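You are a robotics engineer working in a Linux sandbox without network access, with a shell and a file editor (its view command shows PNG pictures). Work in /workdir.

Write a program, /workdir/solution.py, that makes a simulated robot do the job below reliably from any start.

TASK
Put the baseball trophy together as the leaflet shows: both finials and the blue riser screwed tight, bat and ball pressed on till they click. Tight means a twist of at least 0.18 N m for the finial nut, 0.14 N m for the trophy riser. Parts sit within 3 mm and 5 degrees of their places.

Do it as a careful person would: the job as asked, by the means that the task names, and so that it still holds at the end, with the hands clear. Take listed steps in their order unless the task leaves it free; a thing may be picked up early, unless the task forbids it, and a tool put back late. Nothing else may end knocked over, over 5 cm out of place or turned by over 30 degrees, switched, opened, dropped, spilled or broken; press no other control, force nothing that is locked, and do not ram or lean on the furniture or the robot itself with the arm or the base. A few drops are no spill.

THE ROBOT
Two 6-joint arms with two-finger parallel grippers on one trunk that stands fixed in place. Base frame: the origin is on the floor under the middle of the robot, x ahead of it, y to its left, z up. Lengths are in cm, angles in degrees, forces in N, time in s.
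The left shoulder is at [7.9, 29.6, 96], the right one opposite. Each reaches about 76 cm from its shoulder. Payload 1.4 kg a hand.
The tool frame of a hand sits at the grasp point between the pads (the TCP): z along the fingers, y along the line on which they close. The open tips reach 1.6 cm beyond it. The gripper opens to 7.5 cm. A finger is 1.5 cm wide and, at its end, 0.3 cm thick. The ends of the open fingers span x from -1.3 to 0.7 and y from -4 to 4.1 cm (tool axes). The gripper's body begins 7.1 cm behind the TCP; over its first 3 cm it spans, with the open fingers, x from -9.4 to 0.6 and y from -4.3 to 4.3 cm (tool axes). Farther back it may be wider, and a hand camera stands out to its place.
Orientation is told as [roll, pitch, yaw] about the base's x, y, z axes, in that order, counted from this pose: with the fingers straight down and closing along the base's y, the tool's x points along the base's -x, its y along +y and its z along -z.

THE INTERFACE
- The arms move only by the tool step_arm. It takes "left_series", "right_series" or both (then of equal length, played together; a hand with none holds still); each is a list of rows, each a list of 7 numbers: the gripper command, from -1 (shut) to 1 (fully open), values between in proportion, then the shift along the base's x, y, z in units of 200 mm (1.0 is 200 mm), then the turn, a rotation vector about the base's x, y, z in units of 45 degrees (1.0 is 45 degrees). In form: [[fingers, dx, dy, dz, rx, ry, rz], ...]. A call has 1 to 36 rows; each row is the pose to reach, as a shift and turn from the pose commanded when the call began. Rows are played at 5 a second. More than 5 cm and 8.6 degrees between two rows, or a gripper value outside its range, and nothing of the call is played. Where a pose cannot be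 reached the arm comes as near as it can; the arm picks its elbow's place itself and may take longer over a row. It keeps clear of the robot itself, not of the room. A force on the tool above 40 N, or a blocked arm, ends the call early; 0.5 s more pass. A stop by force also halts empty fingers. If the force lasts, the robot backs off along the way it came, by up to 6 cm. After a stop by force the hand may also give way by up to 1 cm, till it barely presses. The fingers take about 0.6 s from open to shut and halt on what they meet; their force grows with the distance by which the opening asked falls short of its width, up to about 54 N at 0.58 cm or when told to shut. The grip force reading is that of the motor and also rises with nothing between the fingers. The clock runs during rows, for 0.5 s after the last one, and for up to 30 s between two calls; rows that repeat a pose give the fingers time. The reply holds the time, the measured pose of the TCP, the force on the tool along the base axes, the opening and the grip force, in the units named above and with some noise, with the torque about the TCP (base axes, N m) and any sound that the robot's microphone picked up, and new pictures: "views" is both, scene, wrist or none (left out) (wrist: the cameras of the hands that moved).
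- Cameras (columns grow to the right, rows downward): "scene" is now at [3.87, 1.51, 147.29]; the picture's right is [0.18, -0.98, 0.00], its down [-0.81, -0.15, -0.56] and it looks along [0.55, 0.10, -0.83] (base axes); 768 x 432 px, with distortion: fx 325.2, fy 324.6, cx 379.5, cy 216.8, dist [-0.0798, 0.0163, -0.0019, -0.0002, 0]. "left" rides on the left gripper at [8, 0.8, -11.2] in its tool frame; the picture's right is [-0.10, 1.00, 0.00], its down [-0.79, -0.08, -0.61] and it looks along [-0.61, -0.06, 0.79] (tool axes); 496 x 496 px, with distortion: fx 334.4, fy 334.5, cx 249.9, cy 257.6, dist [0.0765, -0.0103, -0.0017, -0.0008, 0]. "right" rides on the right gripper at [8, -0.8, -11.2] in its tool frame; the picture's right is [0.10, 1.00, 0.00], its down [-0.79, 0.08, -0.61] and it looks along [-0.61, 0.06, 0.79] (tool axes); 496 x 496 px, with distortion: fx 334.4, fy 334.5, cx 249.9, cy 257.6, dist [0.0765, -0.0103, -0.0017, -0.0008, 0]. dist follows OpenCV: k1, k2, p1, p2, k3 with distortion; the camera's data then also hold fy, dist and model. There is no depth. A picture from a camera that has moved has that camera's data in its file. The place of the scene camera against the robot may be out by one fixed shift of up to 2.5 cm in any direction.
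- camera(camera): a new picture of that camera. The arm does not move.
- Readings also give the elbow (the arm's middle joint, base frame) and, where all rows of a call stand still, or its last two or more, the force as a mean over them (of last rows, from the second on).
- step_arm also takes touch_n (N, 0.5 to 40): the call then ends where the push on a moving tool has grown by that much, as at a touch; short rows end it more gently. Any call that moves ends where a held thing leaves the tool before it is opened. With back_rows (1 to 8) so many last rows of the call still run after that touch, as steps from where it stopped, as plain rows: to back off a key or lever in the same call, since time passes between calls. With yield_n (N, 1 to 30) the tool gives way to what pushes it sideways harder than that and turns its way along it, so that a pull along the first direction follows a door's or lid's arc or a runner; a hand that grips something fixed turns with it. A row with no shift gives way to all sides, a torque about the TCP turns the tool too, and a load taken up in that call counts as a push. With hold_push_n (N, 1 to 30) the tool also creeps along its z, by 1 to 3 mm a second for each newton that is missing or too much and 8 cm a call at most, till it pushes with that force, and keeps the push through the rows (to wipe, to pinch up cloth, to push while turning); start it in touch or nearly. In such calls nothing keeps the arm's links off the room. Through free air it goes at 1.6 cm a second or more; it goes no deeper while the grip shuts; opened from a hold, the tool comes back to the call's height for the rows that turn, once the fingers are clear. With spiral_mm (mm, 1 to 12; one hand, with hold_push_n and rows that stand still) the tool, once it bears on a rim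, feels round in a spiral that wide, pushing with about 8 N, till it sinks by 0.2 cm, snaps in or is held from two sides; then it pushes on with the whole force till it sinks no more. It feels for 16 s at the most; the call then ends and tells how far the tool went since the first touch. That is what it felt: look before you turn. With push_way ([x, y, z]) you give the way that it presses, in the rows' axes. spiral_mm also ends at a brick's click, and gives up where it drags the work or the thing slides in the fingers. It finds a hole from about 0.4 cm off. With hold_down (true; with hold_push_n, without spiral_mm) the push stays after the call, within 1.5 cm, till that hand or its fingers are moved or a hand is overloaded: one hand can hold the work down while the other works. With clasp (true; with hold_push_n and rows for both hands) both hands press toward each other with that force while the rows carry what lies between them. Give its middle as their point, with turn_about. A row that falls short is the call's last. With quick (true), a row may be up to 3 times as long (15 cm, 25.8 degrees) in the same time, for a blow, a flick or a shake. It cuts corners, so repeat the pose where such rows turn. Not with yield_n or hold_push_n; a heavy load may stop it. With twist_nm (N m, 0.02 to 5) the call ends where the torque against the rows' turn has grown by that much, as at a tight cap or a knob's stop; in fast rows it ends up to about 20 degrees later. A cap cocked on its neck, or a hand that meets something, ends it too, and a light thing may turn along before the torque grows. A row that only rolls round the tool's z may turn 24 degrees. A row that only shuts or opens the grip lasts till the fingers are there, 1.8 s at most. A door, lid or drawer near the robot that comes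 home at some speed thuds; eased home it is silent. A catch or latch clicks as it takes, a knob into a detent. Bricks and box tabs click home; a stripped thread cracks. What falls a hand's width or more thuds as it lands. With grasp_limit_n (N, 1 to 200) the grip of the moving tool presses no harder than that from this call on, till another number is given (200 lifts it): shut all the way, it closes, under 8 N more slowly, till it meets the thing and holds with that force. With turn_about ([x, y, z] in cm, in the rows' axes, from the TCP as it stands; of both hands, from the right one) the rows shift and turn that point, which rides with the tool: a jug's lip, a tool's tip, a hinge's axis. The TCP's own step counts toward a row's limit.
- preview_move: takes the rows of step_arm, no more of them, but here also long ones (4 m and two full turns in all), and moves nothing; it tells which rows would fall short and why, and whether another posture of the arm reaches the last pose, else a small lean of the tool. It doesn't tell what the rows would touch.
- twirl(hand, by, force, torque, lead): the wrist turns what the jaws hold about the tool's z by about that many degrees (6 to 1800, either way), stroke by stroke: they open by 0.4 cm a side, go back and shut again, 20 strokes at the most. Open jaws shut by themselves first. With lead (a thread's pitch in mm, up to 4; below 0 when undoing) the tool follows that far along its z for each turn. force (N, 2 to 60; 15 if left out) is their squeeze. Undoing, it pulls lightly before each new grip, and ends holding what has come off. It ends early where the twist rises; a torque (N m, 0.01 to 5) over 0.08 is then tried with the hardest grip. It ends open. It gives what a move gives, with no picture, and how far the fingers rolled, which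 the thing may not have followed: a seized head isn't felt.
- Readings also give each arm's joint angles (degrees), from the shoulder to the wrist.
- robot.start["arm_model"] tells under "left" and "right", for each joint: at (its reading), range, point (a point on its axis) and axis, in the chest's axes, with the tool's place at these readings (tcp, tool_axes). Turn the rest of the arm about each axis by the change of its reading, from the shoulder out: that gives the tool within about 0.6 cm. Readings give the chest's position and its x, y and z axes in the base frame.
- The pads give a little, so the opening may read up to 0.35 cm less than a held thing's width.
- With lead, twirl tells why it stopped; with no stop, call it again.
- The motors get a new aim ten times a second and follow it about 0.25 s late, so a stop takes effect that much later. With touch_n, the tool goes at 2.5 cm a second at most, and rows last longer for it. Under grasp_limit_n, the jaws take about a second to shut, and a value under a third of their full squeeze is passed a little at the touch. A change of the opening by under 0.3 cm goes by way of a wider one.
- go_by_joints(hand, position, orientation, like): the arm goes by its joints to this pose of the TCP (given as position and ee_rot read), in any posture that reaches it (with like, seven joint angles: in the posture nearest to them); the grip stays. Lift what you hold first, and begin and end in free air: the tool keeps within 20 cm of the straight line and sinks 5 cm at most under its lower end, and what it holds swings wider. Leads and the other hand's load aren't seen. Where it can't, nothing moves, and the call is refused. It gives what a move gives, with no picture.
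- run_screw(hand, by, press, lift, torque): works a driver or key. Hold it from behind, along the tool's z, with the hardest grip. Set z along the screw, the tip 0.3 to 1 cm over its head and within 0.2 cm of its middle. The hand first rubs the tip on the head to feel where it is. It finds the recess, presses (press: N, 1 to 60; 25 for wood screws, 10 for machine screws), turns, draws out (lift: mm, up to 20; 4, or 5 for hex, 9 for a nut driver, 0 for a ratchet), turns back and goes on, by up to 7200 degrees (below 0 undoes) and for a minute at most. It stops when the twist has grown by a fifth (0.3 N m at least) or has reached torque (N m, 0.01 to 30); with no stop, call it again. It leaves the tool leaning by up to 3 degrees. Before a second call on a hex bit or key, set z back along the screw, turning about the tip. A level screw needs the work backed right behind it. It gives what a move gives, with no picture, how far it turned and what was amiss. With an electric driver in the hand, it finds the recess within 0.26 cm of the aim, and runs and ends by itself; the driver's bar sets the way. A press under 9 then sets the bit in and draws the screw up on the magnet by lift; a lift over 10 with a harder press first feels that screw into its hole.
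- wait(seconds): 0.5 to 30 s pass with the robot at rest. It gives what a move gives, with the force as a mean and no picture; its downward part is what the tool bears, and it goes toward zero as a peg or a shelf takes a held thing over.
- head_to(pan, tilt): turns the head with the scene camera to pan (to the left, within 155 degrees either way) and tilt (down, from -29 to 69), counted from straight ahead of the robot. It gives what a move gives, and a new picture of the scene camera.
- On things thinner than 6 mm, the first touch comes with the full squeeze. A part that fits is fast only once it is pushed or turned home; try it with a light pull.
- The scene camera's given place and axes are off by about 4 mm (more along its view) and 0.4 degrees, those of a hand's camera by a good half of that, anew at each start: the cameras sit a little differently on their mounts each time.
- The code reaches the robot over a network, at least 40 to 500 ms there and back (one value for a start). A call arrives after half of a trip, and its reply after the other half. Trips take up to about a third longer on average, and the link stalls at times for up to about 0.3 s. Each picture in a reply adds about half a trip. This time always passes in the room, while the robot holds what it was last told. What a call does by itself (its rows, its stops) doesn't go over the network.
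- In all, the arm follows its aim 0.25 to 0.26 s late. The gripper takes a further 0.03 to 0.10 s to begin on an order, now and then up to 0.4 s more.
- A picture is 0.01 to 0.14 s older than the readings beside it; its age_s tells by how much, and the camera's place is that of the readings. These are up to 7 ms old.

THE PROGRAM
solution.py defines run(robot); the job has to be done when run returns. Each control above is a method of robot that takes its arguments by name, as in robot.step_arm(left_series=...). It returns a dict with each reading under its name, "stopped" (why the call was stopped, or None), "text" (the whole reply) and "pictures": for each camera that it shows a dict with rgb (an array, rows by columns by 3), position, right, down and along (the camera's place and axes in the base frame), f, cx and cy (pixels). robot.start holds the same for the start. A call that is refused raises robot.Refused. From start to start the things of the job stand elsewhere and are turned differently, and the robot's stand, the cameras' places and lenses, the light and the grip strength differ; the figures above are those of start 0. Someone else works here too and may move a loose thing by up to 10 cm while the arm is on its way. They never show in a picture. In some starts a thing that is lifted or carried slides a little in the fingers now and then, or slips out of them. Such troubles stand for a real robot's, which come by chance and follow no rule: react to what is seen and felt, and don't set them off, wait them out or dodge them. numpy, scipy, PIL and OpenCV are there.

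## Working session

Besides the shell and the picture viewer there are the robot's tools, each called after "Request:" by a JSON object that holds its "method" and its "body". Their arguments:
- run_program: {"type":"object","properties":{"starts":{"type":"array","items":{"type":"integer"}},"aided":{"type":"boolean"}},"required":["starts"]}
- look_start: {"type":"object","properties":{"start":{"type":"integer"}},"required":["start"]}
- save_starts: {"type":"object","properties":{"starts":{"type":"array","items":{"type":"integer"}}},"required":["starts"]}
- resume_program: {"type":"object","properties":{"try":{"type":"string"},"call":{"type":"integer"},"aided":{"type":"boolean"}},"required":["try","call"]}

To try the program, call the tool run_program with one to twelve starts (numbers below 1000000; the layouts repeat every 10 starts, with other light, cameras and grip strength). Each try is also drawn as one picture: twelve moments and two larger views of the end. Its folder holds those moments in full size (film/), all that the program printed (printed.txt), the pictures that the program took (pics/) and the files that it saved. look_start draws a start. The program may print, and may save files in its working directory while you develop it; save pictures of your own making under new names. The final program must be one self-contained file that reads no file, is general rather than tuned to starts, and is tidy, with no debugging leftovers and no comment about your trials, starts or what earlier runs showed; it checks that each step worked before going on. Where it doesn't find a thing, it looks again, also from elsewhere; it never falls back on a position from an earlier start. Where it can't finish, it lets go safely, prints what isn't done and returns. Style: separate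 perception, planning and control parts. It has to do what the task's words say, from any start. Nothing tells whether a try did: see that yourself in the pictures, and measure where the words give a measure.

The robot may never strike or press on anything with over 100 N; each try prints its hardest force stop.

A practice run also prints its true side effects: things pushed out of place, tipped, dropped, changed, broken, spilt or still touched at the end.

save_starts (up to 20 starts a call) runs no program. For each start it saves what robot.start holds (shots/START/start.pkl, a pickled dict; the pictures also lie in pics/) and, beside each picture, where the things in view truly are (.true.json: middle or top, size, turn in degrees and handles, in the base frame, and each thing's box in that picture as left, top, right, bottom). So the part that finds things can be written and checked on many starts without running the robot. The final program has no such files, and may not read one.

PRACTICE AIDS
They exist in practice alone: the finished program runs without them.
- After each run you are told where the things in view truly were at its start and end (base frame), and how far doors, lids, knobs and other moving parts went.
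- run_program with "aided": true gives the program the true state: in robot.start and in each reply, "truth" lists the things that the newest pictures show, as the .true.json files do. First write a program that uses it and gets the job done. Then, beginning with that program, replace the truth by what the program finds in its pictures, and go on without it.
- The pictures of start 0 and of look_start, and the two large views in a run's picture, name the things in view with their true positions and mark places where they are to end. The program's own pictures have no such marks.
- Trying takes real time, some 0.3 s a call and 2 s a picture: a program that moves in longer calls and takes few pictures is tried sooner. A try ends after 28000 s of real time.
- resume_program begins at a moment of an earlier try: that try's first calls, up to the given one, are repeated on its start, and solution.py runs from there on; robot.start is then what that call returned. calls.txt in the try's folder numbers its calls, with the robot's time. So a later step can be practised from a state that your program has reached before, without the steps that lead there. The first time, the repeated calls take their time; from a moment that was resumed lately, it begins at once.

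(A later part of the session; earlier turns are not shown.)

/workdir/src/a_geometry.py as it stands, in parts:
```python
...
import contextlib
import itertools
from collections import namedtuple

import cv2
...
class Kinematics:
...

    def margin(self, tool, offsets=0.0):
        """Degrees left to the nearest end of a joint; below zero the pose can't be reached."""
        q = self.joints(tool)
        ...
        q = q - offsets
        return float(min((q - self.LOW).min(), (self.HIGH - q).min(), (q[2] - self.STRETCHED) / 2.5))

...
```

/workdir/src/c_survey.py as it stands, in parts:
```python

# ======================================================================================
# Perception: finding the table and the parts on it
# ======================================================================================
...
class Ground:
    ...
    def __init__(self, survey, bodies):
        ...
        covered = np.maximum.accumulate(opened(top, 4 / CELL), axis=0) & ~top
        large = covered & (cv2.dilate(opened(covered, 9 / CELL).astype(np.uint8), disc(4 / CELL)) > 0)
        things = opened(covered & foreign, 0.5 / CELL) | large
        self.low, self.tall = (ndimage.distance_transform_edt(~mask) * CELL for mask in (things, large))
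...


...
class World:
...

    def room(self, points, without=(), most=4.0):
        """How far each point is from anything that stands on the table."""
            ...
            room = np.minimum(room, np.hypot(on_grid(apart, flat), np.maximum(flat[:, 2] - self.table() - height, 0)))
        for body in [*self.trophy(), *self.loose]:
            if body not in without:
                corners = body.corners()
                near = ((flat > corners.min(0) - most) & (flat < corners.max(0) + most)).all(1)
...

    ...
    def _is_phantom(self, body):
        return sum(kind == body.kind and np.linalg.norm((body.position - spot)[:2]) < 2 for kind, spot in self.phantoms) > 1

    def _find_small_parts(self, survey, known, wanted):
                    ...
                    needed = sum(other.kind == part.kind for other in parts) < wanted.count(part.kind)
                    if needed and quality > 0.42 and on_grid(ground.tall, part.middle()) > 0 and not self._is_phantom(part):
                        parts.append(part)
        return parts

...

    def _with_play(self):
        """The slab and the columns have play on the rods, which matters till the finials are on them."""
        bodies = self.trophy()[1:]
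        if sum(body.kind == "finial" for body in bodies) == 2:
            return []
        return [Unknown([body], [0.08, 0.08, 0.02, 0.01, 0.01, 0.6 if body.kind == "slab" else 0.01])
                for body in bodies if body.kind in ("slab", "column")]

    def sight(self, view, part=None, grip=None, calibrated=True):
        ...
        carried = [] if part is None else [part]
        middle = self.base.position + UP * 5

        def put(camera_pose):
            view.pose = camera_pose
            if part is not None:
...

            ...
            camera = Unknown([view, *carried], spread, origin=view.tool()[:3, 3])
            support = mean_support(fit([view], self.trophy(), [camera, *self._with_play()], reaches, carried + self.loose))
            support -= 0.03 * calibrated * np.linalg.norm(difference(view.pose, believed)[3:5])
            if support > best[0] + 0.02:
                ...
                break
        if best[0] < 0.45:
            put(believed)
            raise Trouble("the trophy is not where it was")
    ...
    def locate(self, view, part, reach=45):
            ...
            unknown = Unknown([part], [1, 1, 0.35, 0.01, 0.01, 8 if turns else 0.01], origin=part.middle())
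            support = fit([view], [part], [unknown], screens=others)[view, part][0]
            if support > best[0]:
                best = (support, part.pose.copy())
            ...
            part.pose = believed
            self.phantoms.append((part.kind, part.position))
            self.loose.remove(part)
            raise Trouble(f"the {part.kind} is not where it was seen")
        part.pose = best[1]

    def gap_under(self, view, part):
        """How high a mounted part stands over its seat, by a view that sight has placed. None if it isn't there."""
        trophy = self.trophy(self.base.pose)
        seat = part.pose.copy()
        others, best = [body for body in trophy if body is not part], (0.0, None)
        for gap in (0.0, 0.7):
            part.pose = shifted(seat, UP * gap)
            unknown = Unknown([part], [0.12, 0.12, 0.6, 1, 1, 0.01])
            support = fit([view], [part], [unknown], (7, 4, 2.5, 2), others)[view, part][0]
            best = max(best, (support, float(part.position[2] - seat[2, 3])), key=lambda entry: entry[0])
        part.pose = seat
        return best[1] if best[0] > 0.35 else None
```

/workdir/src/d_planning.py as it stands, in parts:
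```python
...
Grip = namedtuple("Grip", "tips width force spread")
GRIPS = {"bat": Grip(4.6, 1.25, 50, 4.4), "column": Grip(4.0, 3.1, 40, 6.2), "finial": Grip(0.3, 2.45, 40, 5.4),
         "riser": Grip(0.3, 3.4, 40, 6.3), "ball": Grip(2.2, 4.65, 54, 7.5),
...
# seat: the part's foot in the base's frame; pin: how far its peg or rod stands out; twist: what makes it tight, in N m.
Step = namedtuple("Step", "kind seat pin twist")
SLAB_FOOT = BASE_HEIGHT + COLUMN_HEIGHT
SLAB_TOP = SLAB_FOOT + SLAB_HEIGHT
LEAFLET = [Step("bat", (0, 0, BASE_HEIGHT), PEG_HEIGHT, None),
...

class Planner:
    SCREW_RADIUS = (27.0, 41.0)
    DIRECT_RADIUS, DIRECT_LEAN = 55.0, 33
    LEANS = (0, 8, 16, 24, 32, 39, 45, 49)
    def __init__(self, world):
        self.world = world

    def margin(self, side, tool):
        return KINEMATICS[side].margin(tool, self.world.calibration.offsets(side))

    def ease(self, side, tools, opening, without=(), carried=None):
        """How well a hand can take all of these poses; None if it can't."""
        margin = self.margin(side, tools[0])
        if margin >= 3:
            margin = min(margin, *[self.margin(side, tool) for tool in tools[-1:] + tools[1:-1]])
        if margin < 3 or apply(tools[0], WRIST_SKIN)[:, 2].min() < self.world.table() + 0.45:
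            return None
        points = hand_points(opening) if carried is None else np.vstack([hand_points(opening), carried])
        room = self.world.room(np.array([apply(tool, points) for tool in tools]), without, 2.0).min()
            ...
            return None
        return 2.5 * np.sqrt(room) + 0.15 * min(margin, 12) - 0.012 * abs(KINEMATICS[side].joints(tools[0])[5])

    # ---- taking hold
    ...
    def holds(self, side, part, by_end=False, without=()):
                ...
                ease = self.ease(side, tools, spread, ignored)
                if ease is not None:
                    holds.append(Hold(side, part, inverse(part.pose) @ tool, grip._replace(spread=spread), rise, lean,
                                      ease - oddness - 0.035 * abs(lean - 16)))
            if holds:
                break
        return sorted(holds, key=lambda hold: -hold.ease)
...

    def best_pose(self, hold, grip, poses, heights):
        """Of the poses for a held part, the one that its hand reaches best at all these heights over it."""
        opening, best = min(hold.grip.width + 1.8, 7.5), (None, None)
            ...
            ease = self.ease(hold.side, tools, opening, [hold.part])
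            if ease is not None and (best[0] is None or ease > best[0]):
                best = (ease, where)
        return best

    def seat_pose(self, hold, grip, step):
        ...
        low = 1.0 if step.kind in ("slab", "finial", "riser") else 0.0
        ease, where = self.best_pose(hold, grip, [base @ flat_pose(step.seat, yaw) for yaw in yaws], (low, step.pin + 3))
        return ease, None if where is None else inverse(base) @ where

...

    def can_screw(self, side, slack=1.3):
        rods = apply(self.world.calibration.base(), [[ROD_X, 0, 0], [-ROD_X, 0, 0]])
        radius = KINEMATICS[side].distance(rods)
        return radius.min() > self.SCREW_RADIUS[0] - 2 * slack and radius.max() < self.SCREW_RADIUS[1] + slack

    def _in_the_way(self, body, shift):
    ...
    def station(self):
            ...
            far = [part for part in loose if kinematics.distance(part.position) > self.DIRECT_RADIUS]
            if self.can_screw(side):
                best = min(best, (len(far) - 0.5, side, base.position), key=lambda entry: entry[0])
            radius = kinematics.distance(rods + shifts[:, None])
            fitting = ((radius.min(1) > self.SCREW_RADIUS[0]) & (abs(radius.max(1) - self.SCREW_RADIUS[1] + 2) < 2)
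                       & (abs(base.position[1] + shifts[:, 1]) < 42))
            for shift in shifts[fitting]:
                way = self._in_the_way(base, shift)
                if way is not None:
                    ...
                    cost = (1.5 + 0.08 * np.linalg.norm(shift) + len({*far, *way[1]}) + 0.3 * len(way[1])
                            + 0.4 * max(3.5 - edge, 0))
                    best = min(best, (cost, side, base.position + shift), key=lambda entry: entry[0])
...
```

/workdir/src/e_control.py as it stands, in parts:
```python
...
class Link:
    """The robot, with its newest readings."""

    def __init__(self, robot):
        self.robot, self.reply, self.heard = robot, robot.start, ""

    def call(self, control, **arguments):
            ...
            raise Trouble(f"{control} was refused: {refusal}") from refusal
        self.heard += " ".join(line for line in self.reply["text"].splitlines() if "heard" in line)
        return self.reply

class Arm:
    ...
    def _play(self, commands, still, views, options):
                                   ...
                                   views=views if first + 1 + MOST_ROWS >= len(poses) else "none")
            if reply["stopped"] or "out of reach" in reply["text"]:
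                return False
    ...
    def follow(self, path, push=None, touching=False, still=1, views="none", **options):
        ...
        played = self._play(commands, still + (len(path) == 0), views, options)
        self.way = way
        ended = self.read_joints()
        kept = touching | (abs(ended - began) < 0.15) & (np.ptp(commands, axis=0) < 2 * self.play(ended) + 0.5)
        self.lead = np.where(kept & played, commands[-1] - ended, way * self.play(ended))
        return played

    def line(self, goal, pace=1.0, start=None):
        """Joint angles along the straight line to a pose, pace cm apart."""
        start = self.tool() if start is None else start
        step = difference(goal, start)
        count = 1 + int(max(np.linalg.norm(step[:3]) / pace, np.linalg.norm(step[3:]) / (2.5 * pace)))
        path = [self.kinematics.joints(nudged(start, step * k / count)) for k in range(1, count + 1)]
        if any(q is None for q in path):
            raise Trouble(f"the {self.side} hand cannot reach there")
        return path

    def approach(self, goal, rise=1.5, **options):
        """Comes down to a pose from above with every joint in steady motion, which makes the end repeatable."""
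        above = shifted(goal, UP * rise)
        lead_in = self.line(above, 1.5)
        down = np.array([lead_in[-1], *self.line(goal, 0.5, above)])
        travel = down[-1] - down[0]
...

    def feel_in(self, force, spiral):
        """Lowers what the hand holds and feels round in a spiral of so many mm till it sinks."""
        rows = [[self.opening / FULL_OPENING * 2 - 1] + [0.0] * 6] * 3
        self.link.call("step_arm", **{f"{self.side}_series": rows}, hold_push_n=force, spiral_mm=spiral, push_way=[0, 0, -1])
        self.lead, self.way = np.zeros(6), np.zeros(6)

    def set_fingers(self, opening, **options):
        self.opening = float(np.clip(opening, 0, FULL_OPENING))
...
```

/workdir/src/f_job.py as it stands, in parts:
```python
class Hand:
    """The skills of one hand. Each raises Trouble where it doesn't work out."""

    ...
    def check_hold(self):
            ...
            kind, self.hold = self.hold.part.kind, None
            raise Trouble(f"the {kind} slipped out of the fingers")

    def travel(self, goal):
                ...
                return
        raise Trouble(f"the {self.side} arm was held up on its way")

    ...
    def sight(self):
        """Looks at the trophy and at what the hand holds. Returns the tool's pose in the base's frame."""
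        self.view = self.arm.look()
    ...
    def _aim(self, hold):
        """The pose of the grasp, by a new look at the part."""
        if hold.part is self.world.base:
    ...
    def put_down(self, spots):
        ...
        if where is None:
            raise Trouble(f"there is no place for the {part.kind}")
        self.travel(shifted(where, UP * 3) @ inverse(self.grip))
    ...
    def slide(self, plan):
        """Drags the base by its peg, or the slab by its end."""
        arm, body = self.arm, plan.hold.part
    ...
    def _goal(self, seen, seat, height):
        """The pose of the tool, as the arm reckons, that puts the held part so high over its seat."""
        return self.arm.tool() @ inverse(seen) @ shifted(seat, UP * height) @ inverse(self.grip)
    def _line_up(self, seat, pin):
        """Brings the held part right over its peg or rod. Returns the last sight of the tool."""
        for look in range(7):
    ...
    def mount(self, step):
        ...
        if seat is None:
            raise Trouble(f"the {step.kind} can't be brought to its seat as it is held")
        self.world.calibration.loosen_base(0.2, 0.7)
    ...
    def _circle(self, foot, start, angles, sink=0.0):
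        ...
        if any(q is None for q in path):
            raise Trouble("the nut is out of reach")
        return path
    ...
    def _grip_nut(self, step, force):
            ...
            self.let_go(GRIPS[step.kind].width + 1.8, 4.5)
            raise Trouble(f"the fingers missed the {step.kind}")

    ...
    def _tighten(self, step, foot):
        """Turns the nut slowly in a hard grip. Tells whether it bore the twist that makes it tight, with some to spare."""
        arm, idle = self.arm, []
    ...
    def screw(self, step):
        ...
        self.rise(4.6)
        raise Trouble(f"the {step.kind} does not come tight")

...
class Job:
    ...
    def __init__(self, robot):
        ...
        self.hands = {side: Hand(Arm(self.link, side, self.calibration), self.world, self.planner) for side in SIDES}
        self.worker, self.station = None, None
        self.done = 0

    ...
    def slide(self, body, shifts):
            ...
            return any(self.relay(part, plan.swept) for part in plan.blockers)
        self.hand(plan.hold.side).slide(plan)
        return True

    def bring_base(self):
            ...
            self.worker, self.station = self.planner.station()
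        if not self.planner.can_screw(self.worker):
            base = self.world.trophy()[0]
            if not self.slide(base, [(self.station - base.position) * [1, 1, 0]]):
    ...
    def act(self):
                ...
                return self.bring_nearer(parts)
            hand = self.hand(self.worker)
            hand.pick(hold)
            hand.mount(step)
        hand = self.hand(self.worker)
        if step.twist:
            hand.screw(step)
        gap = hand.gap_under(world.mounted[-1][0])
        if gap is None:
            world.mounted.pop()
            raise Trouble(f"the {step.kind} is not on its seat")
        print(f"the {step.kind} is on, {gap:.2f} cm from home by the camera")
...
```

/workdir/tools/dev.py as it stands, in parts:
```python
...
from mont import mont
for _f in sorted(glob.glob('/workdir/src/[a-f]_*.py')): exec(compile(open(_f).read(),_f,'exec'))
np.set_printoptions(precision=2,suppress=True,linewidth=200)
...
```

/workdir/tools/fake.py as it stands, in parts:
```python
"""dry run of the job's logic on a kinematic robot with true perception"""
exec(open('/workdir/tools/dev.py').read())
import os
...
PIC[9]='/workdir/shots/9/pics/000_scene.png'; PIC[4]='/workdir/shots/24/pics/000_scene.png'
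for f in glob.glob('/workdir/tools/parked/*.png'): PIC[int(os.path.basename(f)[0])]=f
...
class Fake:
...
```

View /workdir/view/a.png

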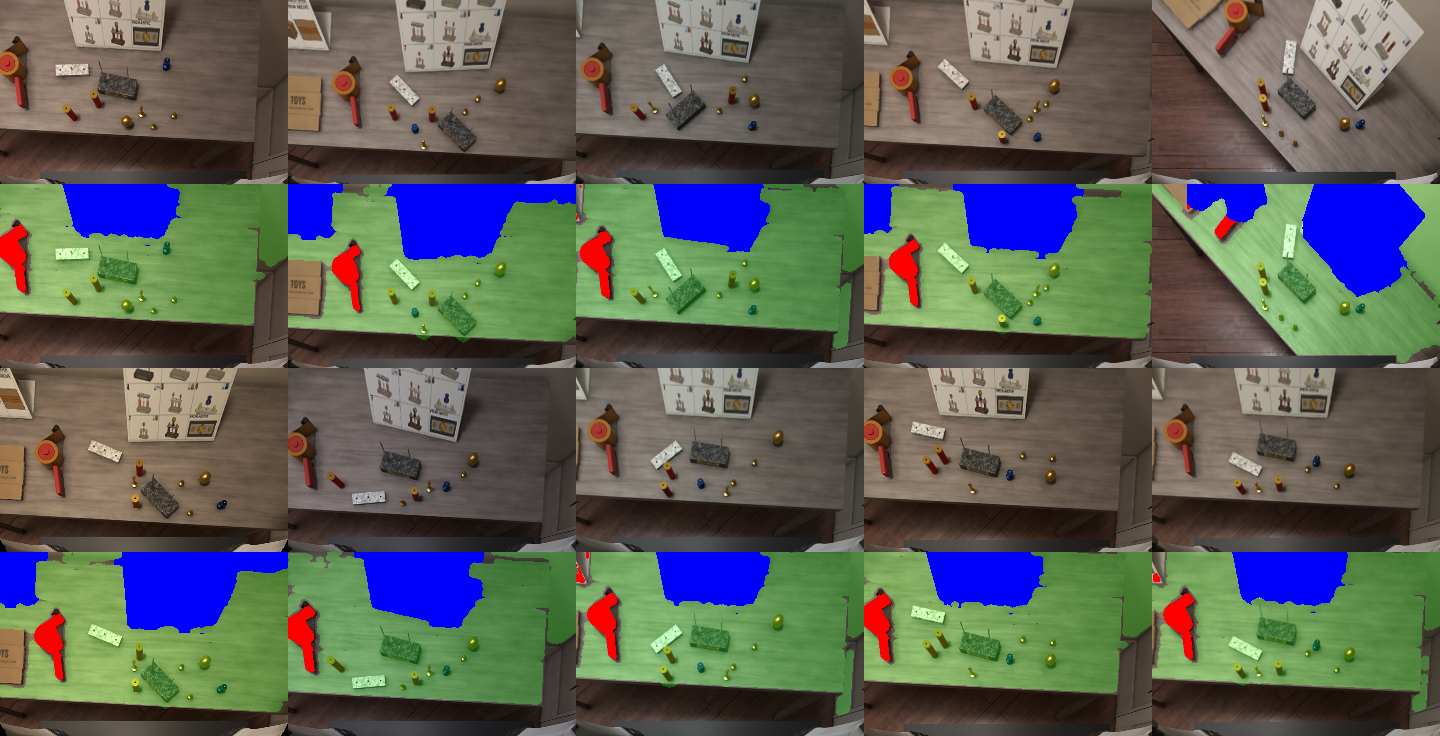

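```bash
cd /workdir && python3 - <<'EOF'
import re,glob
import numpy as np
for f in sorted(glob.glob('runs/023_start*/trace.txt')):
    n=0;k=''
    for l in open(f):
        if 'TAKE' in l: n+=1; k=l.split()[4]
        m=re.search(r'moved \[([^\]]*)\] ([\d.]+)',l)
        if m:
            v=np.array(m[1].split(),float)
            if np.linalg.norm(v)>.45 or float(m[2])>5: print(f[9:16],k,l[:12],v,m[2])
    print(f[9:16],'takes',n)
EOF
grep -il "slip\|dropped\|thud" runs/023_start*/printed.txt runs/023_start*/calls.txt
```

```text
start30 takes 44
start31 takes 6
start32 bat  170  458.9  [ 1.89 -0.04 -0.99] 18.1
start32 takes 15
start33 takes 46
start34 takes 16
start35 takes 10
start36 takes 9
start37 bat  121  337.8  [ 0.22 -0.07 -0.69] 2.5
start37 bat  124  351.0  [-1.09 -0.03 -1.49] 14.8
start37 takes 13
start38 takes 43
start39 takes 12
```

```bash
cd /workdir && timeout 100 python3 tools/calls.py 023 35 260 278 | sed -e "s/'grasp_limit_n'/gl/;s/'quick': True//" | cut -c1-200; python3 - <<'EOF'
import pickle
L=pickle.load(open('/workdir/runs/023_start37/log.pkl','rb'))
print([c[3]['text'] for c in L['calls'] if c[0]==106][0][:600])
EOF
```

```text
260 765.8 r 14 g4.7 [ 0.35 -1.25 -0.16] {} | [41.75, -9.59, 88.73] [-0.5, 0.7, 137.2] w 4.6 F [4.8, 4.3, 1.5] M [-0.08, 0.03, -0.07] q [  36.    30.4   87.3   61.8   90.6 -101.2] 
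261 768.2 r 1 g0.0 [0. 0. 0.] {gl: 13} | [42.05, -9.31, 88.72] [-1.4, 0.5, 138.1] w 2.55 F [5.7, 3.8, 0.1] M [-0.1, 0.14, -0.1] q [  35.9   30.3   87.4   60.8   90.2 -102.2] 
262 773.1 r 16 g0.0 [-0.22  1.14  0.37] {'twist_nm': 0.15, } | [42.17, -9.15, 88.99] [-2.6, 1.9, -82.3] w 2.52 F [7.3, 1.0, 0.6] M [-0.05, -0.27, 0.07] q [ 23.2  33.2  82.6  66.2  87.4 105.4] 
263 774.3 r 1 g4.7 [0. 0. 0.] {} | [41.91, -8.64, 89.1] [-3.2, 3.7, -83.3] w 4.69 F [4.3, -0.2, 0.7] M [-0.04, 0.0, 0.04] q [ 23.2  33.   82.9  66.1  85.6 106.3] 
264 778.0 r 14 g4.7 [ 0.3 -1.1 -0.4] {} | [41.76, -9.54, 88.83] [0.0, 0.4, 137.8] w 4.69 F [4.5, 3.9, -0.5] M [-0.07, 0.03, -0.08] q [  35.9   30.8   86.4   62.7   90.4 -101.9] 
265 780.4 r 1 g0.0 [0. 0. 0.] {gl: 13} | [42.05, -9.31, 88.74] [-0.9, 0.3, 138.5] w 2.51 F [5.2, 2.4, 0.1] M [0.04, -0.02, -0.04] q [  35.8   30.7   86.8   61.6   90.1 -102.7] 
266 784.7 r 16 g0.0 [-0.24  1.09  0.28] {'twist_nm': 0.15, } | [42.51, -9.06, 88.97] [0.1, 1.4, 21.3] w 2.51 F [-1.1, 0.9, 0.8] M [0.02, 0.01, -0.18] q [29.  48.5 56.6 76.3 89.8  7.7] stopped in row 1
267 785.9 r 1 g4.7 [0. 0. 0.] {} | [42.58, -9.1, 88.97] [0.3, 1.2, 23.5] w 4.64 F [1.0, 1.0, 0.3] M [0.06, 0.0, -0.05] q [29.  48.5 56.6 76.1 89.6  5.5] 
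268 788.6 r 9 g4.7 [-0.72 -1.01 -1.56] {} | [41.78, -9.93, 88.22] [1.5, 1.1, 62.4] w 4.6 F [-7.2, -3.6, 0.1] M [0.08, -0.02, 0.07] q [ 32.1  44.1  66.   71.5  89.3 -30.3] 
269 789.8 r 2 g4.7 [0.07 0.52 0.58] {} | [41.78, -9.52, 88.51] [2.0, 0.4, 56.5] w 4.59 F [-4.3, -2.7, -0.3] M [0.01, -0.11, 0.05] q [ 31.7  44.7  64.2  72.2  88.4 -24.8] 
270 791.0 r 2 g4.7 [0.31 0.2  2.11] {} | [41.72, -9.49, 88.6] [2.0, 0.2, 54.2] w 4.59 F [1.8, 1.8, -1.7] M [-0.04, -0.02, 0.03] q [ 31.5  44.5  64.2  72.2  88.2 -22.7] 
271 792.4 r 2 g4.7 [-0.31 -0.18 -2.09] {} | [41.76, -9.49, 88.46] [2.2, 0.7, 52.4] w 4.59 F [-7.3, -2.9, -0.3] M [-0.04, -0.05, 0.08] q [ 31.3  45.3  63.3  72.8  88.2 -21.1] 
272 794.0 r 1 g0.0 [0. 0. 0.] {gl: 45} | [41.92, -9.63, 88.46] [2.0, 0.5, 51.9] w 2.48 F [-2.2, -1.9, -0.7] M [-0.09, -0.05, 0.11] q [ 31.   45.3  63.3  72.6  88.3 -20.9] 
273 795.2 r 2 g0.0 [ 0.07 -0.22 -0.35] {} | [41.92, -9.67, 88.44] [2.0, 0.9, 51.3] w 2.48 F [-7.0, -4.2, 1.1] M [0.17, 0.05, 0.26] q [ 31.   45.7  62.7  73.1  88.4 -20.3] 
274 796.4 r 2 g0.0 [0.27 0.17 1.34] {} | [42.01, -9.61, 88.51] [1.9, 0.5, 49.7] w 2.48 F [4.6, 2.1, 0.5] M [-0.03, 0.3, 0.33] q [ 30.8  45.6  62.7  72.9  88.3 -18.9] 
275 797.6 r 2 g0.0 [-0.29 -0.16 -1.32] {} | [41.94, -9.67, 88.46] [1.9, 0.9, 47.7] w 2.48 F [-6.0, -3.6, -0.6] M [0.15, 0.12, 0.34] q [ 30.7  45.8  62.5  73.1  88.4 -17.1] 
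276 798.8 r 2 g0.0 [0.28 0.17 1.34] {} | [42.0, -9.62, 88.51] [1.9, 0.5, 46.1] w 2.48 F [6.1, 3.2, 1.9] M [-0.08, 0.21, 0.44] q [ 30.5  45.7  62.5  72.8  88.3 -15.6] 
277 800.0 r 2 g0.0 [-0.29 -0.16 -1.33] {} | [41.91, -9.64, 88.46] [1.9, 0.8, 44.2] w 2.48 F [-5.1, -4.5, -0.3] M [0.06, 0.26, 0.42] q [ 30.3  45.8  62.4  73.   88.4 -13.8] 
278 801.4 r 2 g4.7 [0. 0. 0.] {} | [41.76, -9.56, 88.27] [2.0, 1.4, 41.8] w 4.67 F [-4.6, -2.6, -0.4] M [0.02, -0.07, 0.05] q [ 30.3  46.4  62.   73.4  88.3 -11.5] 
clock: 300.1
left_position: [45.24, 18.43, 82.78]
left_ee_rot: [-2.5, -17.9, -3.8]
left_force: [0.2, -0.6, 2.9]
left_mean force: [-0.13, 0.48, 21.18]
left_moment: [0.09, 0.08, -0.03]
left_grip_width: 1.14
left_gripper_force: 54.7
left_joint angles: [15.7, 30.2, 0.0, 101.5, 30.2, 91.1, 11.3]
left_elbow: [20.76, 26.07, 118.53]
right_position: [21.97, -51.92, 98.99]
right_ee_rot: [0.3, -10.6, -50.7]
right_force: [0.4, -0.7, -0.2]
right_mean force: [0.29, -0.78, 0.17]
right_moment: [0.0, -0.02, 0.01]
right_grip_width: 7.48
right_gripper_force: 0.0
right_joint angles: [-54.0, -0.4, 0.0, 101.8, 68.0
```

```bash
cd /workdir && python3 - <<'EOF'
def sub(p, *pairs):
    s=open(p).read()
    for a,b in pairs:
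        assert s.count(a)==1,(p,a,s.count(a))
        s=s.replace(a,b)
    open(p,'w').write(s)

sub('src/a_geometry.py',
('''    def margin(self, tool, offsets=0.0):
        """Degrees left to the nearest end of a joint; below zero the pose can't be reached."""''',
'''    def margin(self, tool, offsets=0.0, bend=0.0):
        """Degrees left to the nearest end of a joint, with the elbow kept bent; below zero the pose can't be reached."""'''),
('(q[2] - self.STRETCHED) / 2.5','(q[2] - self.STRETCHED - bend) / 2.5'),
('import itertools\n','import itertools\nimport re\n'))

sub('src/c_survey.py',
('''                    if needed and quality > 0.42 and on_grid(ground.tall, part.middle()) > 0 and not self._is_phantom(part):
''','''                    printed = on_grid(ground.within_tall, part.middle()) > 3.2
                    if needed and quality > 0.42 and not printed and not self._is_phantom(part):
'''),
('''        large = covered & (cv2.dilate(opened(covered, 9 / CELL).astype(np.uint8), disc(4 / CELL)) > 0)
''','''        large = opened(covered, 2 / CELL) & (cv2.dilate(opened(covered, 9 / CELL).astype(np.uint8), disc(4 / CELL)) > 0)
'''),
('''            support = fit([view], [part], [unknown], screens=others)[view, part][0]
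            if support > best[0]:''','''            support, count = fit([view], [part], [unknown], screens=others)[view, part]
            support *= min(1, count / 25)
            if support > best[0]:'''),
('''            self.phantoms.append((part.kind, part.position))
            self.loose.remove(part)
''','''            self.phantoms.append(part)
            self.loose = [other for other in self.loose if other is not part]
'''),
('''        return sum(kind == body.kind and np.linalg.norm((body.position - spot)[:2]) < 2 for kind, spot in self.phantoms) > 1
''','''        """Whether a hand has twice looked for such a part there in vain."""
        return sum(other.kind == body.kind and other.upright() == body.upright()
                   and np.linalg.norm(body.position - other.position) < 2 for other in self.phantoms) > 1
'''),
('''        """How high a mounted part stands over its seat, by a view that sight has placed. None if it isn't there."""
        trophy = self.trophy(self.base.pose)
        seat = part.pose.copy()
        others, best = [body for body in trophy if body is not part], (0.0, None)
        for gap in (0.0, 0.7):
            part.pose = shifted(seat, UP * gap)
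''','''        """How high a mounted part stands over a seat, by a view that sight has placed. None if it isn't there."""
        trophy = self.trophy(self.base.pose)
        believed = part.pose.copy()
        others, best = [body for body in trophy if body is not part], (0.0, None)
        for gap in (0.0, 0.6):
            part.pose = pose(apply(self.base.pose, seat) + UP * gap, believed[:3, :3])
'''),
('def gap_under(self, view, part):','def gap_under(self, view, part, seat):'),
('''            best = max(best, (support, float(part.position[2] - seat[2, 3])), key=lambda entry: entry[0])
        part.pose = seat
''','''            best = max(best, (support, float(part.position[2] - self.base.position[2] - seat[2])), key=lambda entry: entry[0])
        part.pose = believed
'''),
('''    def room(self, points''','''    def note_gap(self, seat, gap):
        """Notes how high the part that was mounted last stands over its seat."""
        body, where = self.mounted[-1]
        self.mounted[-1] = (body, pose(seat + UP * gap, where[:3, :3]))

    def room(self, points'''),
('''    def _with_play(self):
        """The slab and the columns have play on the rods, which matters till the finials are on them."""
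        bodies = self.trophy()[1:]
        if sum(body.kind == "finial" for body in bodies) == 2:
            return []
        return [Unknown([body], [0.08, 0.08, 0.02, 0.01, 0.01, 0.6 if body.kind == "slab" else 0.01])
                for body in bodies if body.kind in ("slab", "column")]
''','''    def _with_play(self, on_slab):
        """The slab and the columns have play on the rods. What the work is done on is the measure for the rest."""
        base, *mounted = self.trophy()
        columns = [Unknown([body], [0.08, 0.08, 0.02, 0.01, 0.01, 0.01]) for body in mounted if body.kind == "column"]
        kinds = ("base", "bat", "finial") if on_slab else ("slab",)
        others = [body for body in (base, *mounted) if body.kind in kinds]
        return columns + ([Unknown(others, [0.08, 0.08, 0.02, 0.01, 0.01, 0.6])] if others else [])
'''),
('''        middle = self.base.position + UP * 5

        def put''','''        middle = self.base.position + UP * 5
        on_slab = any(body.kind in ("riser", "ball") for body in trophy + carried)

        def put'''),
('''            support = mean_support(fit([view], self.trophy(), [camera, *self._with_play()], reaches, carried + self.loose))
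''','''            support = mean_support(fit([view], trophy, [camera, *self._with_play(on_slab)], reaches, carried + self.loose))
'''),
('''        if best[0] < 0.45:
            put(believed)''','''        self.trophy()
        if best[0] < 0.45:
            put(believed)'''),
)

sub('src/d_planning.py',
('"column": Grip(4.0, 3.1, 40, 6.2)','"column": Grip(4.8, 3.1, 40, 6.2)'),
('''    SCREW_RADIUS = (27.0, 41.0)
''','''    SCREW_RADIUS = (24.0, 37.5, 41.0)
'''),
('''        self.world = world

    def margin(self, side, tool):
        return KINEMATICS[side].margin(tool, self.world.calibration.offsets(side))
''','''        self.world = world
        self.failed = []

    @contextlib.contextmanager
    def trying(self, tool):
        """A pose of a hand at which something goes wrong is thought less of from then on."""
        self.failed.append(tool)
        yield
        self.failed.pop()

    def margin(self, side, tool, bend=0.0):
        return KINEMATICS[side].margin(tool, self.world.calibration.offsets(side), bend)
'''),
('''        margin = self.margin(side, tools[0])
        if margin >= 3:
            margin = min(margin, *[self.margin(side, tool) for tool in tools[-1:] + tools[1:-1]])
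''','''        margin = self.margin(side, tools[0], 10)
        if margin >= 3:
            margin = min(margin, *[self.margin(side, tool, 10) for tool in tools[-1:] + tools[1:-1]])
'''),
('''        return 2.5 * np.sqrt(room) + 0.15 * min(margin, 12) - 0.012 * abs(KINEMATICS[side].joints(tools[0])[5])
''','''        failures = sum(np.linalg.norm(difference(tools[0], tool) / [3, 3, 3, 20, 20, 20]) < 1 for tool in self.failed)
        return 2.5 * np.sqrt(room) + 0.15 * min(margin, 12) - 0.012 * abs(KINEMATICS[side].joints(tools[0])[5]) - failures
'''),
('''    def best_pose(self, hold, grip, poses, heights):
        """Of the poses for a held part, the one that its hand reaches best at all these heights over it."""''',
'''    def best_pose(self, hold, grip, poses, heights, poor_view=np.zeros(3)):
        """Of the poses for a held part, the one that its hand reaches best at all these heights over it."""'''),
('''            if ease is not None and (best[0] is None or ease > best[0]):
                best = (ease, where)
''','''            if ease is not None:
                ease -= (tools[0][:3, 0] @ poor_view) ** 2
                if best[0] is None or ease > best[0]:
                    best = (ease, where)
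'''),
('''        ease, where = self.best_pose(hold, grip, [base @ flat_pose(step.seat, yaw) for yaw in yaws], (low, step.pin + 3))
''','''        poses = [base @ flat_pose(step.seat, yaw) for yaw in yaws]
        ease, where = self.best_pose(hold, grip, poses, (low, step.pin + 3), poor_view=base[:3, 0])
'''),
('''    def can_screw(self, side, slack=1.3):
        rods = apply(self.world.calibration.base(), [[ROD_X, 0, 0], [-ROD_X, 0, 0]])
        radius = KINEMATICS[side].distance(rods)
        return radius.min() > self.SCREW_RADIUS[0] - 2 * slack and radius.max() < self.SCREW_RADIUS[1] + slack
''','''    def can_screw(self, side, slack):
        rods = apply(self.world.calibration.base(), [[ROD_X, 0, 0], [-ROD_X, 0, 0]])
        radius = KINEMATICS[side].distance(rods)
        return radius.min() > self.SCREW_RADIUS[0] - 3 and radius.max() < self.SCREW_RADIUS[2] + slack
'''),
('''            if self.can_screw(side):
''','''            if self.can_screw(side, -1):
'''),
('''            fitting = ((radius.min(1) > self.SCREW_RADIUS[0]) & (abs(radius.max(1) - self.SCREW_RADIUS[1] + 2) < 2)
                       & (abs(base.position[1] + shifts[:, 1]) < 42))
            for shift in shifts[fitting]:
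''','''            nearest, good, farthest = self.SCREW_RADIUS
            fitting = ((radius.min(1) > nearest) & (radius.max(1) > good - 2) & (radius.max(1) < farthest)
                       & (abs(base.position[1] + shifts[:, 1]) < 42))
            for shift, reach in zip(shifts[fitting], radius.max(1)[fitting]):
'''),
('''                            + 0.4 * max(3.5 - edge, 0))''','''                            + 0.4 * max(3.5 - edge, 0) + 0.6 * max(reach - good, 0))'''),
('''class Planner:''','''def likeliest_aim(misses):
    """Where a pin most likely is, from where it is seen, if a part has failed to go on it at these places."""
    steps = np.arange(-10, 11) * 0.04
    grid = np.stack(np.meshgrid(steps, steps, indexing="ij"), -1)
    belief = np.exp(-0.5 * (grid ** 2).sum(-1) / 0.13 ** 2)
    for miss in misses:
        belief *= 1 - 0.8 * np.exp(-(np.linalg.norm(grid - miss, axis=-1) / 0.13) ** 4)
    return np.r_[grid.reshape(-1, 2)[ndimage.gaussian_filter(belief, 2).argmax()], 0]


class Planner:'''),
('''Step = namedtuple("Step", "kind seat pin twist")
''','''Step = namedtuple("Step", "kind seat pin twist")
PRESSED, THREAD_LENGTH, PITCH = ("bat", "ball"), 0.6, 0.1
'''),
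)

sub('src/e_control.py',
('''    """The robot, with its newest readings."""

    def __init__(self, robot):
        self.robot, self.reply, self.heard = robot, robot.start, ""
''','''    """The robot, with its newest readings, and whether the last that a press fit was heard to do was to click home."""

    def __init__(self, robot):
        self.robot, self.reply, self.clicked = robot, robot.start, False
'''),
('''        self.heard += " ".join(line for line in self.reply["text"].splitlines() if "heard" in line)
''','''        heard = " ".join(line for line in self.reply["text"].splitlines() if "heard" in line)
        for sound in re.findall("snap|click|pop", heard):
            self.clicked = sound != "pop"
'''),
('''        self.way = way
        ended = self.read_joints()
        kept = touching | (abs(ended - began) < 0.15) & (np.ptp(commands, axis=0) < 2 * self.play(ended) + 0.5)
        self.lead = np.where(kept & played, commands[-1] - ended, way * self.play(ended))
        return played
''','''        ended = self.read_joints()
        kept = touching | (abs(ended - began) < 0.15) & (np.ptp(commands, axis=0) < 2 * self.play(ended) + 0.5)
        self._note(way, np.where(kept & played, commands[-1] - ended, way * self.play(ended)))
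        return played

    def _note(self, way, lead):
        """After a stop the command is where the joints are."""
        self.way, self.lead = (np.zeros(6), np.zeros(6)) if self.link.reply["stopped"] else (way, lead)

    def urge(self, change):
        """Moves the command on by so many degrees of each joint, whatever the hand is up against."""
        command = self.read_joints() + self.lead
        self._play([command + change * share for share in (0, 0.5, 1)], 1, "none", {})
        self._note(self.way, command + change - self.read_joints())

    def relax(self, push=0.0):
        """Takes the strain out of the joints, but for a push downward, so that the hand stays put as it lets go."""
        self.way = np.zeros(6)
        self.follow([self.joints()], push=[-UP * push], touching=True, still=2)
'''),
('''    def feel_in(self, force, spiral):
        """Lowers what the hand holds and feels round in a spiral of so many mm till it sinks."""
        rows = [[self.opening / FULL_OPENING * 2 - 1] + [0.0] * 6] * 3
        self.link.call("step_arm", **{f"{self.side}_series": rows}, hold_push_n=force, spiral_mm=spiral, push_way=[0, 0, -1])
        self.lead, self.way = np.zeros(6), np.zeros(6)

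''',''),
('''            if reply["stopped"] or "out of reach" in reply["text"]:''','''            if reply["stopped"] or "out of reach" in reply["text"]:'''),
)
s=open('src/f_job.py').read()
i=s.index('# ======================================================================================\n# The job')
open('src/f_hand.py','w').write(s[:i].rstrip()+'\n'); open('src/g_job.py','w').write('\n\n'+s[i:])
import os; os.remove('src/f_job.py')
sub('tools/dev.py',("[a-f]_*.py","[a-g]_*.py"))
EOF
cat > src/f_hand.py <<'EOF'


class Hand:
    """The skills of one hand. Each raises Trouble where it doesn't work out."""

    STROKE = 222.0
    STROKE_FORCE = {"finial": 13, "riser": 10}
    NUT_OPENING = {"finial": 4.65, "riser": 5.1}

    def __init__(self, arm, world, planner):
        self.arm, self.side, self.world, self.planner = arm, arm.side, world, planner
        self.hold, self.grip, self.view = None, None, None
        self.calibrated = False

    # ---- moving and looking

    def points(self):
        points = hand_points(max(self.arm.opening, self.arm.width()))
        return points if self.hold is None else np.vstack([points, Body(self.hold.part.kind, self.grip).corners()[::3]])

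    def check_hold(self):
        if self.hold is not None and self.arm.width() < min(0.25, self.hold.grip.width / 2):
            kind, self.hold = self.hold.part.kind, None
            raise Trouble(f"the {kind} slipped out of the fingers")

    def travel(self, goal):
        for _ in range(3):
            played = self.arm.follow(self.planner.route(self.side, self.arm.tool(), goal, self.points()))
            if not played:
                self.arm.follow([], touching=True, still=2)
            self.check_hold()
            if played or np.linalg.norm(difference(goal, self.arm.tool())[:3]) < 2:
                return
        raise Trouble(f"the {self.side} arm was held up on its way")

    def rise(self, height):
        goal = self.planner.over(self.side, self.arm.tool(), height)
        self.arm.follow(self.arm.line(goal, 1.2))
        self.check_hold()

    def park(self):
        sign = SIDES[self.side]
        goal = pose([22, 52 * sign, 99], hand_rotation(50 * sign, 10))
        if np.linalg.norm(difference(goal, self.arm.tool())[:3]) > 5:
            self.travel(goal)

    def sight(self):
        """Looks at the trophy and at what the hand holds. Returns the tool's pose in the base's frame."""
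        self.view = self.arm.look()
        self.check_hold()
        if self.hold is None:
            return self.world.sight(self.view, calibrated=self.calibrated)
        self.grip = self.world.measure_grip(self.view, self.hold.part, self.grip)
        return self.world.sight(self.view, self.hold.part, self.grip)

    def face(self, target, turned, **options):
        """Takes the open hand to where its camera sees a point. Tells whether there is such a place."""
        tool = self.planner.viewpoint(self.side, target, turned, **options)
        if tool is not None:
            self.arm.opening = FULL_OPENING
            self.travel(tool)
        return tool is not None

    def calibrate(self, turns=(0, 35, -35)):
        """Learns how the hand and the base truly stand, by looking at the trophy from several sides."""
        looks = 0
        for turned in turns:
            if self.face(self.world.trophy()[0].position + UP * 6, turned):
                self.sight()
                looks += 1
        self.calibrated = self.calibrated or looks > 0

    def look_round(self, target, wanted):
        if self.face(target, 0, distances=(40, 34)):
            self.world.take_in(self.arm.look(), wanted)

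    def gap_under(self, step):
        """How high the part that was mounted last stands over its seat; None if no look shows it there."""
        for turned in (None, 30, -30):
            if turned is None or self.face(apply(self.world.calibration.base(), step.seat), turned):
                with contextlib.suppress(Trouble):
                    self.sight()
                    gap = self.world.gap_under(self.view, self.world.mounted[-1][0], step.seat)
                    if gap is not None:
                        return gap
        return None

    # ---- taking and leaving

    def _aim(self, hold):
        """The pose of the grasp, by a new look at the part."""
        if hold.part in self.world.trophy():
            within_base = inverse(self.world.base.pose) @ hold.part.pose @ hold.relative
            return self.arm.tool() @ inverse(self.sight()) @ within_base
        self.world.locate(self.arm.look(), hold.part)
        return hold.part.pose @ hold.relative

    def take(self, hold):
        arm, part, grip = self.arm, hold.part, hold.grip
        with self.planner.trying(part.pose @ hold.relative):
            arm.opening = grip.spread
            self.travel(hover_pose(part.pose @ hold.relative, hold.rise))
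            goal = self._aim(hold)
            if np.linalg.norm(difference(hover_pose(goal, hold.rise), arm.tool())[:2]) > 0.8:
                arm.follow(arm.line(hover_pose(goal, hold.rise)))
            arm.approach(shifted(goal, UP * 1.3))
            try:
                goal = self._aim(hold)
                arm.settle(goal, 0.17 if grip.width < 1 else 0.3)
                arm.set_fingers(0, grasp_limit_n=grip.force, still=3)
                if abs(arm.width() - grip.width) > max(0.3, 0.12 * grip.width):
                    raise Trouble(f"the fingers shut to {arm.width()} cm instead of holding the {part.kind}")
            except Trouble:
                self.let_go(grip.spread, hold.rise)
                raise
        self.grip = inverse(arm.tool()) @ goal @ inverse(hold.relative)
        self.grip[1, 3] *= not part.upright() or grip.width == SLAB_END_GRIP.width

    def pick(self, hold):
        self.take(hold)
        self.hold = hold
        self.world.loose.remove(hold.part)
        self.rise(2.5)

    def let_go(self, opening, rise, push=0.0):
        self.hold = None
        self.arm.relax(push)
        self.arm.set_fingers(opening)
        self.rise(rise)

    def _review_grip(self):
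        with contextlib.suppress(Trouble):
            self.grip = self.world.measure_grip(self.arm.look(), self.hold.part, self.grip)
        self.check_hold()

    def put_down(self, spots):
        hold, part = self.hold, self.hold.part
        self._review_grip()
        where = self.planner.landing(hold, self.grip, spots)[1]
        if where is None and part.kind in LYING:
            where = self.planner.landing(hold, self.grip, spots, upright=False)[1]
        if where is None:
            raise Trouble(f"there is no place for the {part.kind}")
        self.travel(shifted(where, UP * 3) @ inverse(self.grip))
        self._review_grip()
        goal = shifted(where, -UP * 0.4) @ inverse(self.grip)
        self.arm.approach(goal, 2.0, touching=True)
        if self.arm.tool()[2, 3] > goal[2, 3] + 0.45:
            self.arm.follow(self.arm.line(shifted(self.arm.tool(), -UP * 0.6), 0.3), touching=True)
        part.pose = where
        self.let_go(hold.grip.width + 1.8, hold.rise)
        self.world.loose.append(part)

    def slide(self, plan):
        """Drags the base by its peg, or the slab by its end."""
        arm, body = self.arm, plan.hold.part
        self.take(plan.hold)
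        began = arm.tool()
        goal = shifted(began, plan.shift + UP * 0.2)
        path = arm.line(goal, 0.8)
        drag = unit(plan.shift) * (6.0 if body is self.world.base else 1.0)
        arm.follow(path, push=[drag * min(1, (k + 1) / 3) for k in range(len(path))], touching=True)
        for _ in range(3):
            short = difference(goal, arm.tool())[:3] @ unit(plan.shift)
            if short < 0.5 or arm.link.reply["stopped"] or arm.width() < 0.25:
                break
            arm.urge((path[-1] - arm.joints()) * min(1, 2 / short))
        body.pose = shifted(body.pose, difference(arm.tool(), began)[:3] * [1, 1, 0])
        if body is self.world.base:
            self.world.calibration.loosen_base(1.5, 6, body.pose)
        self.let_go(plan.hold.grip.spread, plan.hold.rise + 1)

    # ---- mounting

    def _miss(self, seen, seat):
        """How far the held part's hole is from its seat (of two, the farther sideways and the higher), and its tilt."""
        now = seen @ self.grip
        holes = [[ROD_X, 0, 0], [-ROD_X, 0, 0]] if self.hold.part.kind == "slab" else [[0, 0, 0]]
        off = apply(now, holes) - apply(seat, holes)
        return np.linalg.norm(off[:, :2], axis=1).max(), off[:, 2].max(), angle_between(now[:3, 2], UP)

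    def _goal(self, seen, seat, height):
        """The pose of the tool, as the arm reckons, that puts the held part so high over its seat."""
        return self.arm.tool() @ inverse(seen) @ shifted(seat, UP * height) @ inverse(self.grip)

    def _line_up(self, seen, seat, pin):
        """Brings the held part right over its peg or rod. Returns the last sight of the tool."""
        for look in range(7):
            aside, height, tilt = self._miss(seen, seat)
            if aside < 0.08 + 0.02 * look and pin + 0.1 < height < pin + 1.2 and tilt < 1.3 + 0.3 * look:
                break
            self.arm.approach(self._goal(seen, seat, pin + (0.6 if height < pin + 1.9 and aside < 0.6 else 1.3)))
            seen = self.sight()
        return seen

    def _enter(self, seat, pin):
        """Lowers the held part on its pin, and tries beside that place while it only comes to rest on top."""
        misses, seen = [], self.sight()
        for _ in range(8):
            aim = shifted(seat, likeliest_aim(misses))
            seen = self._line_up(seen, aim, pin)
            self.arm.follow(self.arm.line(self._goal(seen, aim, pin - 0.9), 0.3), touching=True, still=2)
            seen = self.sight()
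            aside, height, _ = self._miss(seen, seat)
            if height < pin - 0.3 and aside < 0.4:
                return seen
            if height > pin - 0.3:
                misses.append((seen @ self.grip - seat)[:2, 3])
            self.rise(1.5)
            seen = self.sight()
        raise Trouble(f"the {self.hold.part.kind} did not go on")

    def _lower(self, seen, seat):
        """Lets a part down the rods that it has entered."""
        for _ in range(4):
            height = self._miss(seen, seat)[1]
            if height < 0.25:
                return
            self.arm.follow(self.arm.line(self._goal(seen, seat, 3 if height > 5 else -0.4), 0.6), touching=True)
            seen = self.sight()

    def _press(self):
        """Presses the held part on its peg, harder and harder till it clicks."""
        arm, q, force = self.arm, self.arm.joints(), 3
        while force < 30 and not arm.link.clicked:
            arm.follow([q] * 2, push=[-UP * (force + 2), -UP * (force + 4)], touching=True, still=2)
            force += 4
            if arm.link.reply["stopped"]:
                break

    def mount(self, step):
        """Puts the held part on its peg, rod or stud and lets it go. If it slips out, it may have dropped on by itself."""
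        hold, world = self.hold, self.world
        self.grip = world.measure_grip(self.arm.look(), hold.part, self.grip)
        seat = self.planner.seat_pose(hold, self.grip, step)[1]
        if seat is None:
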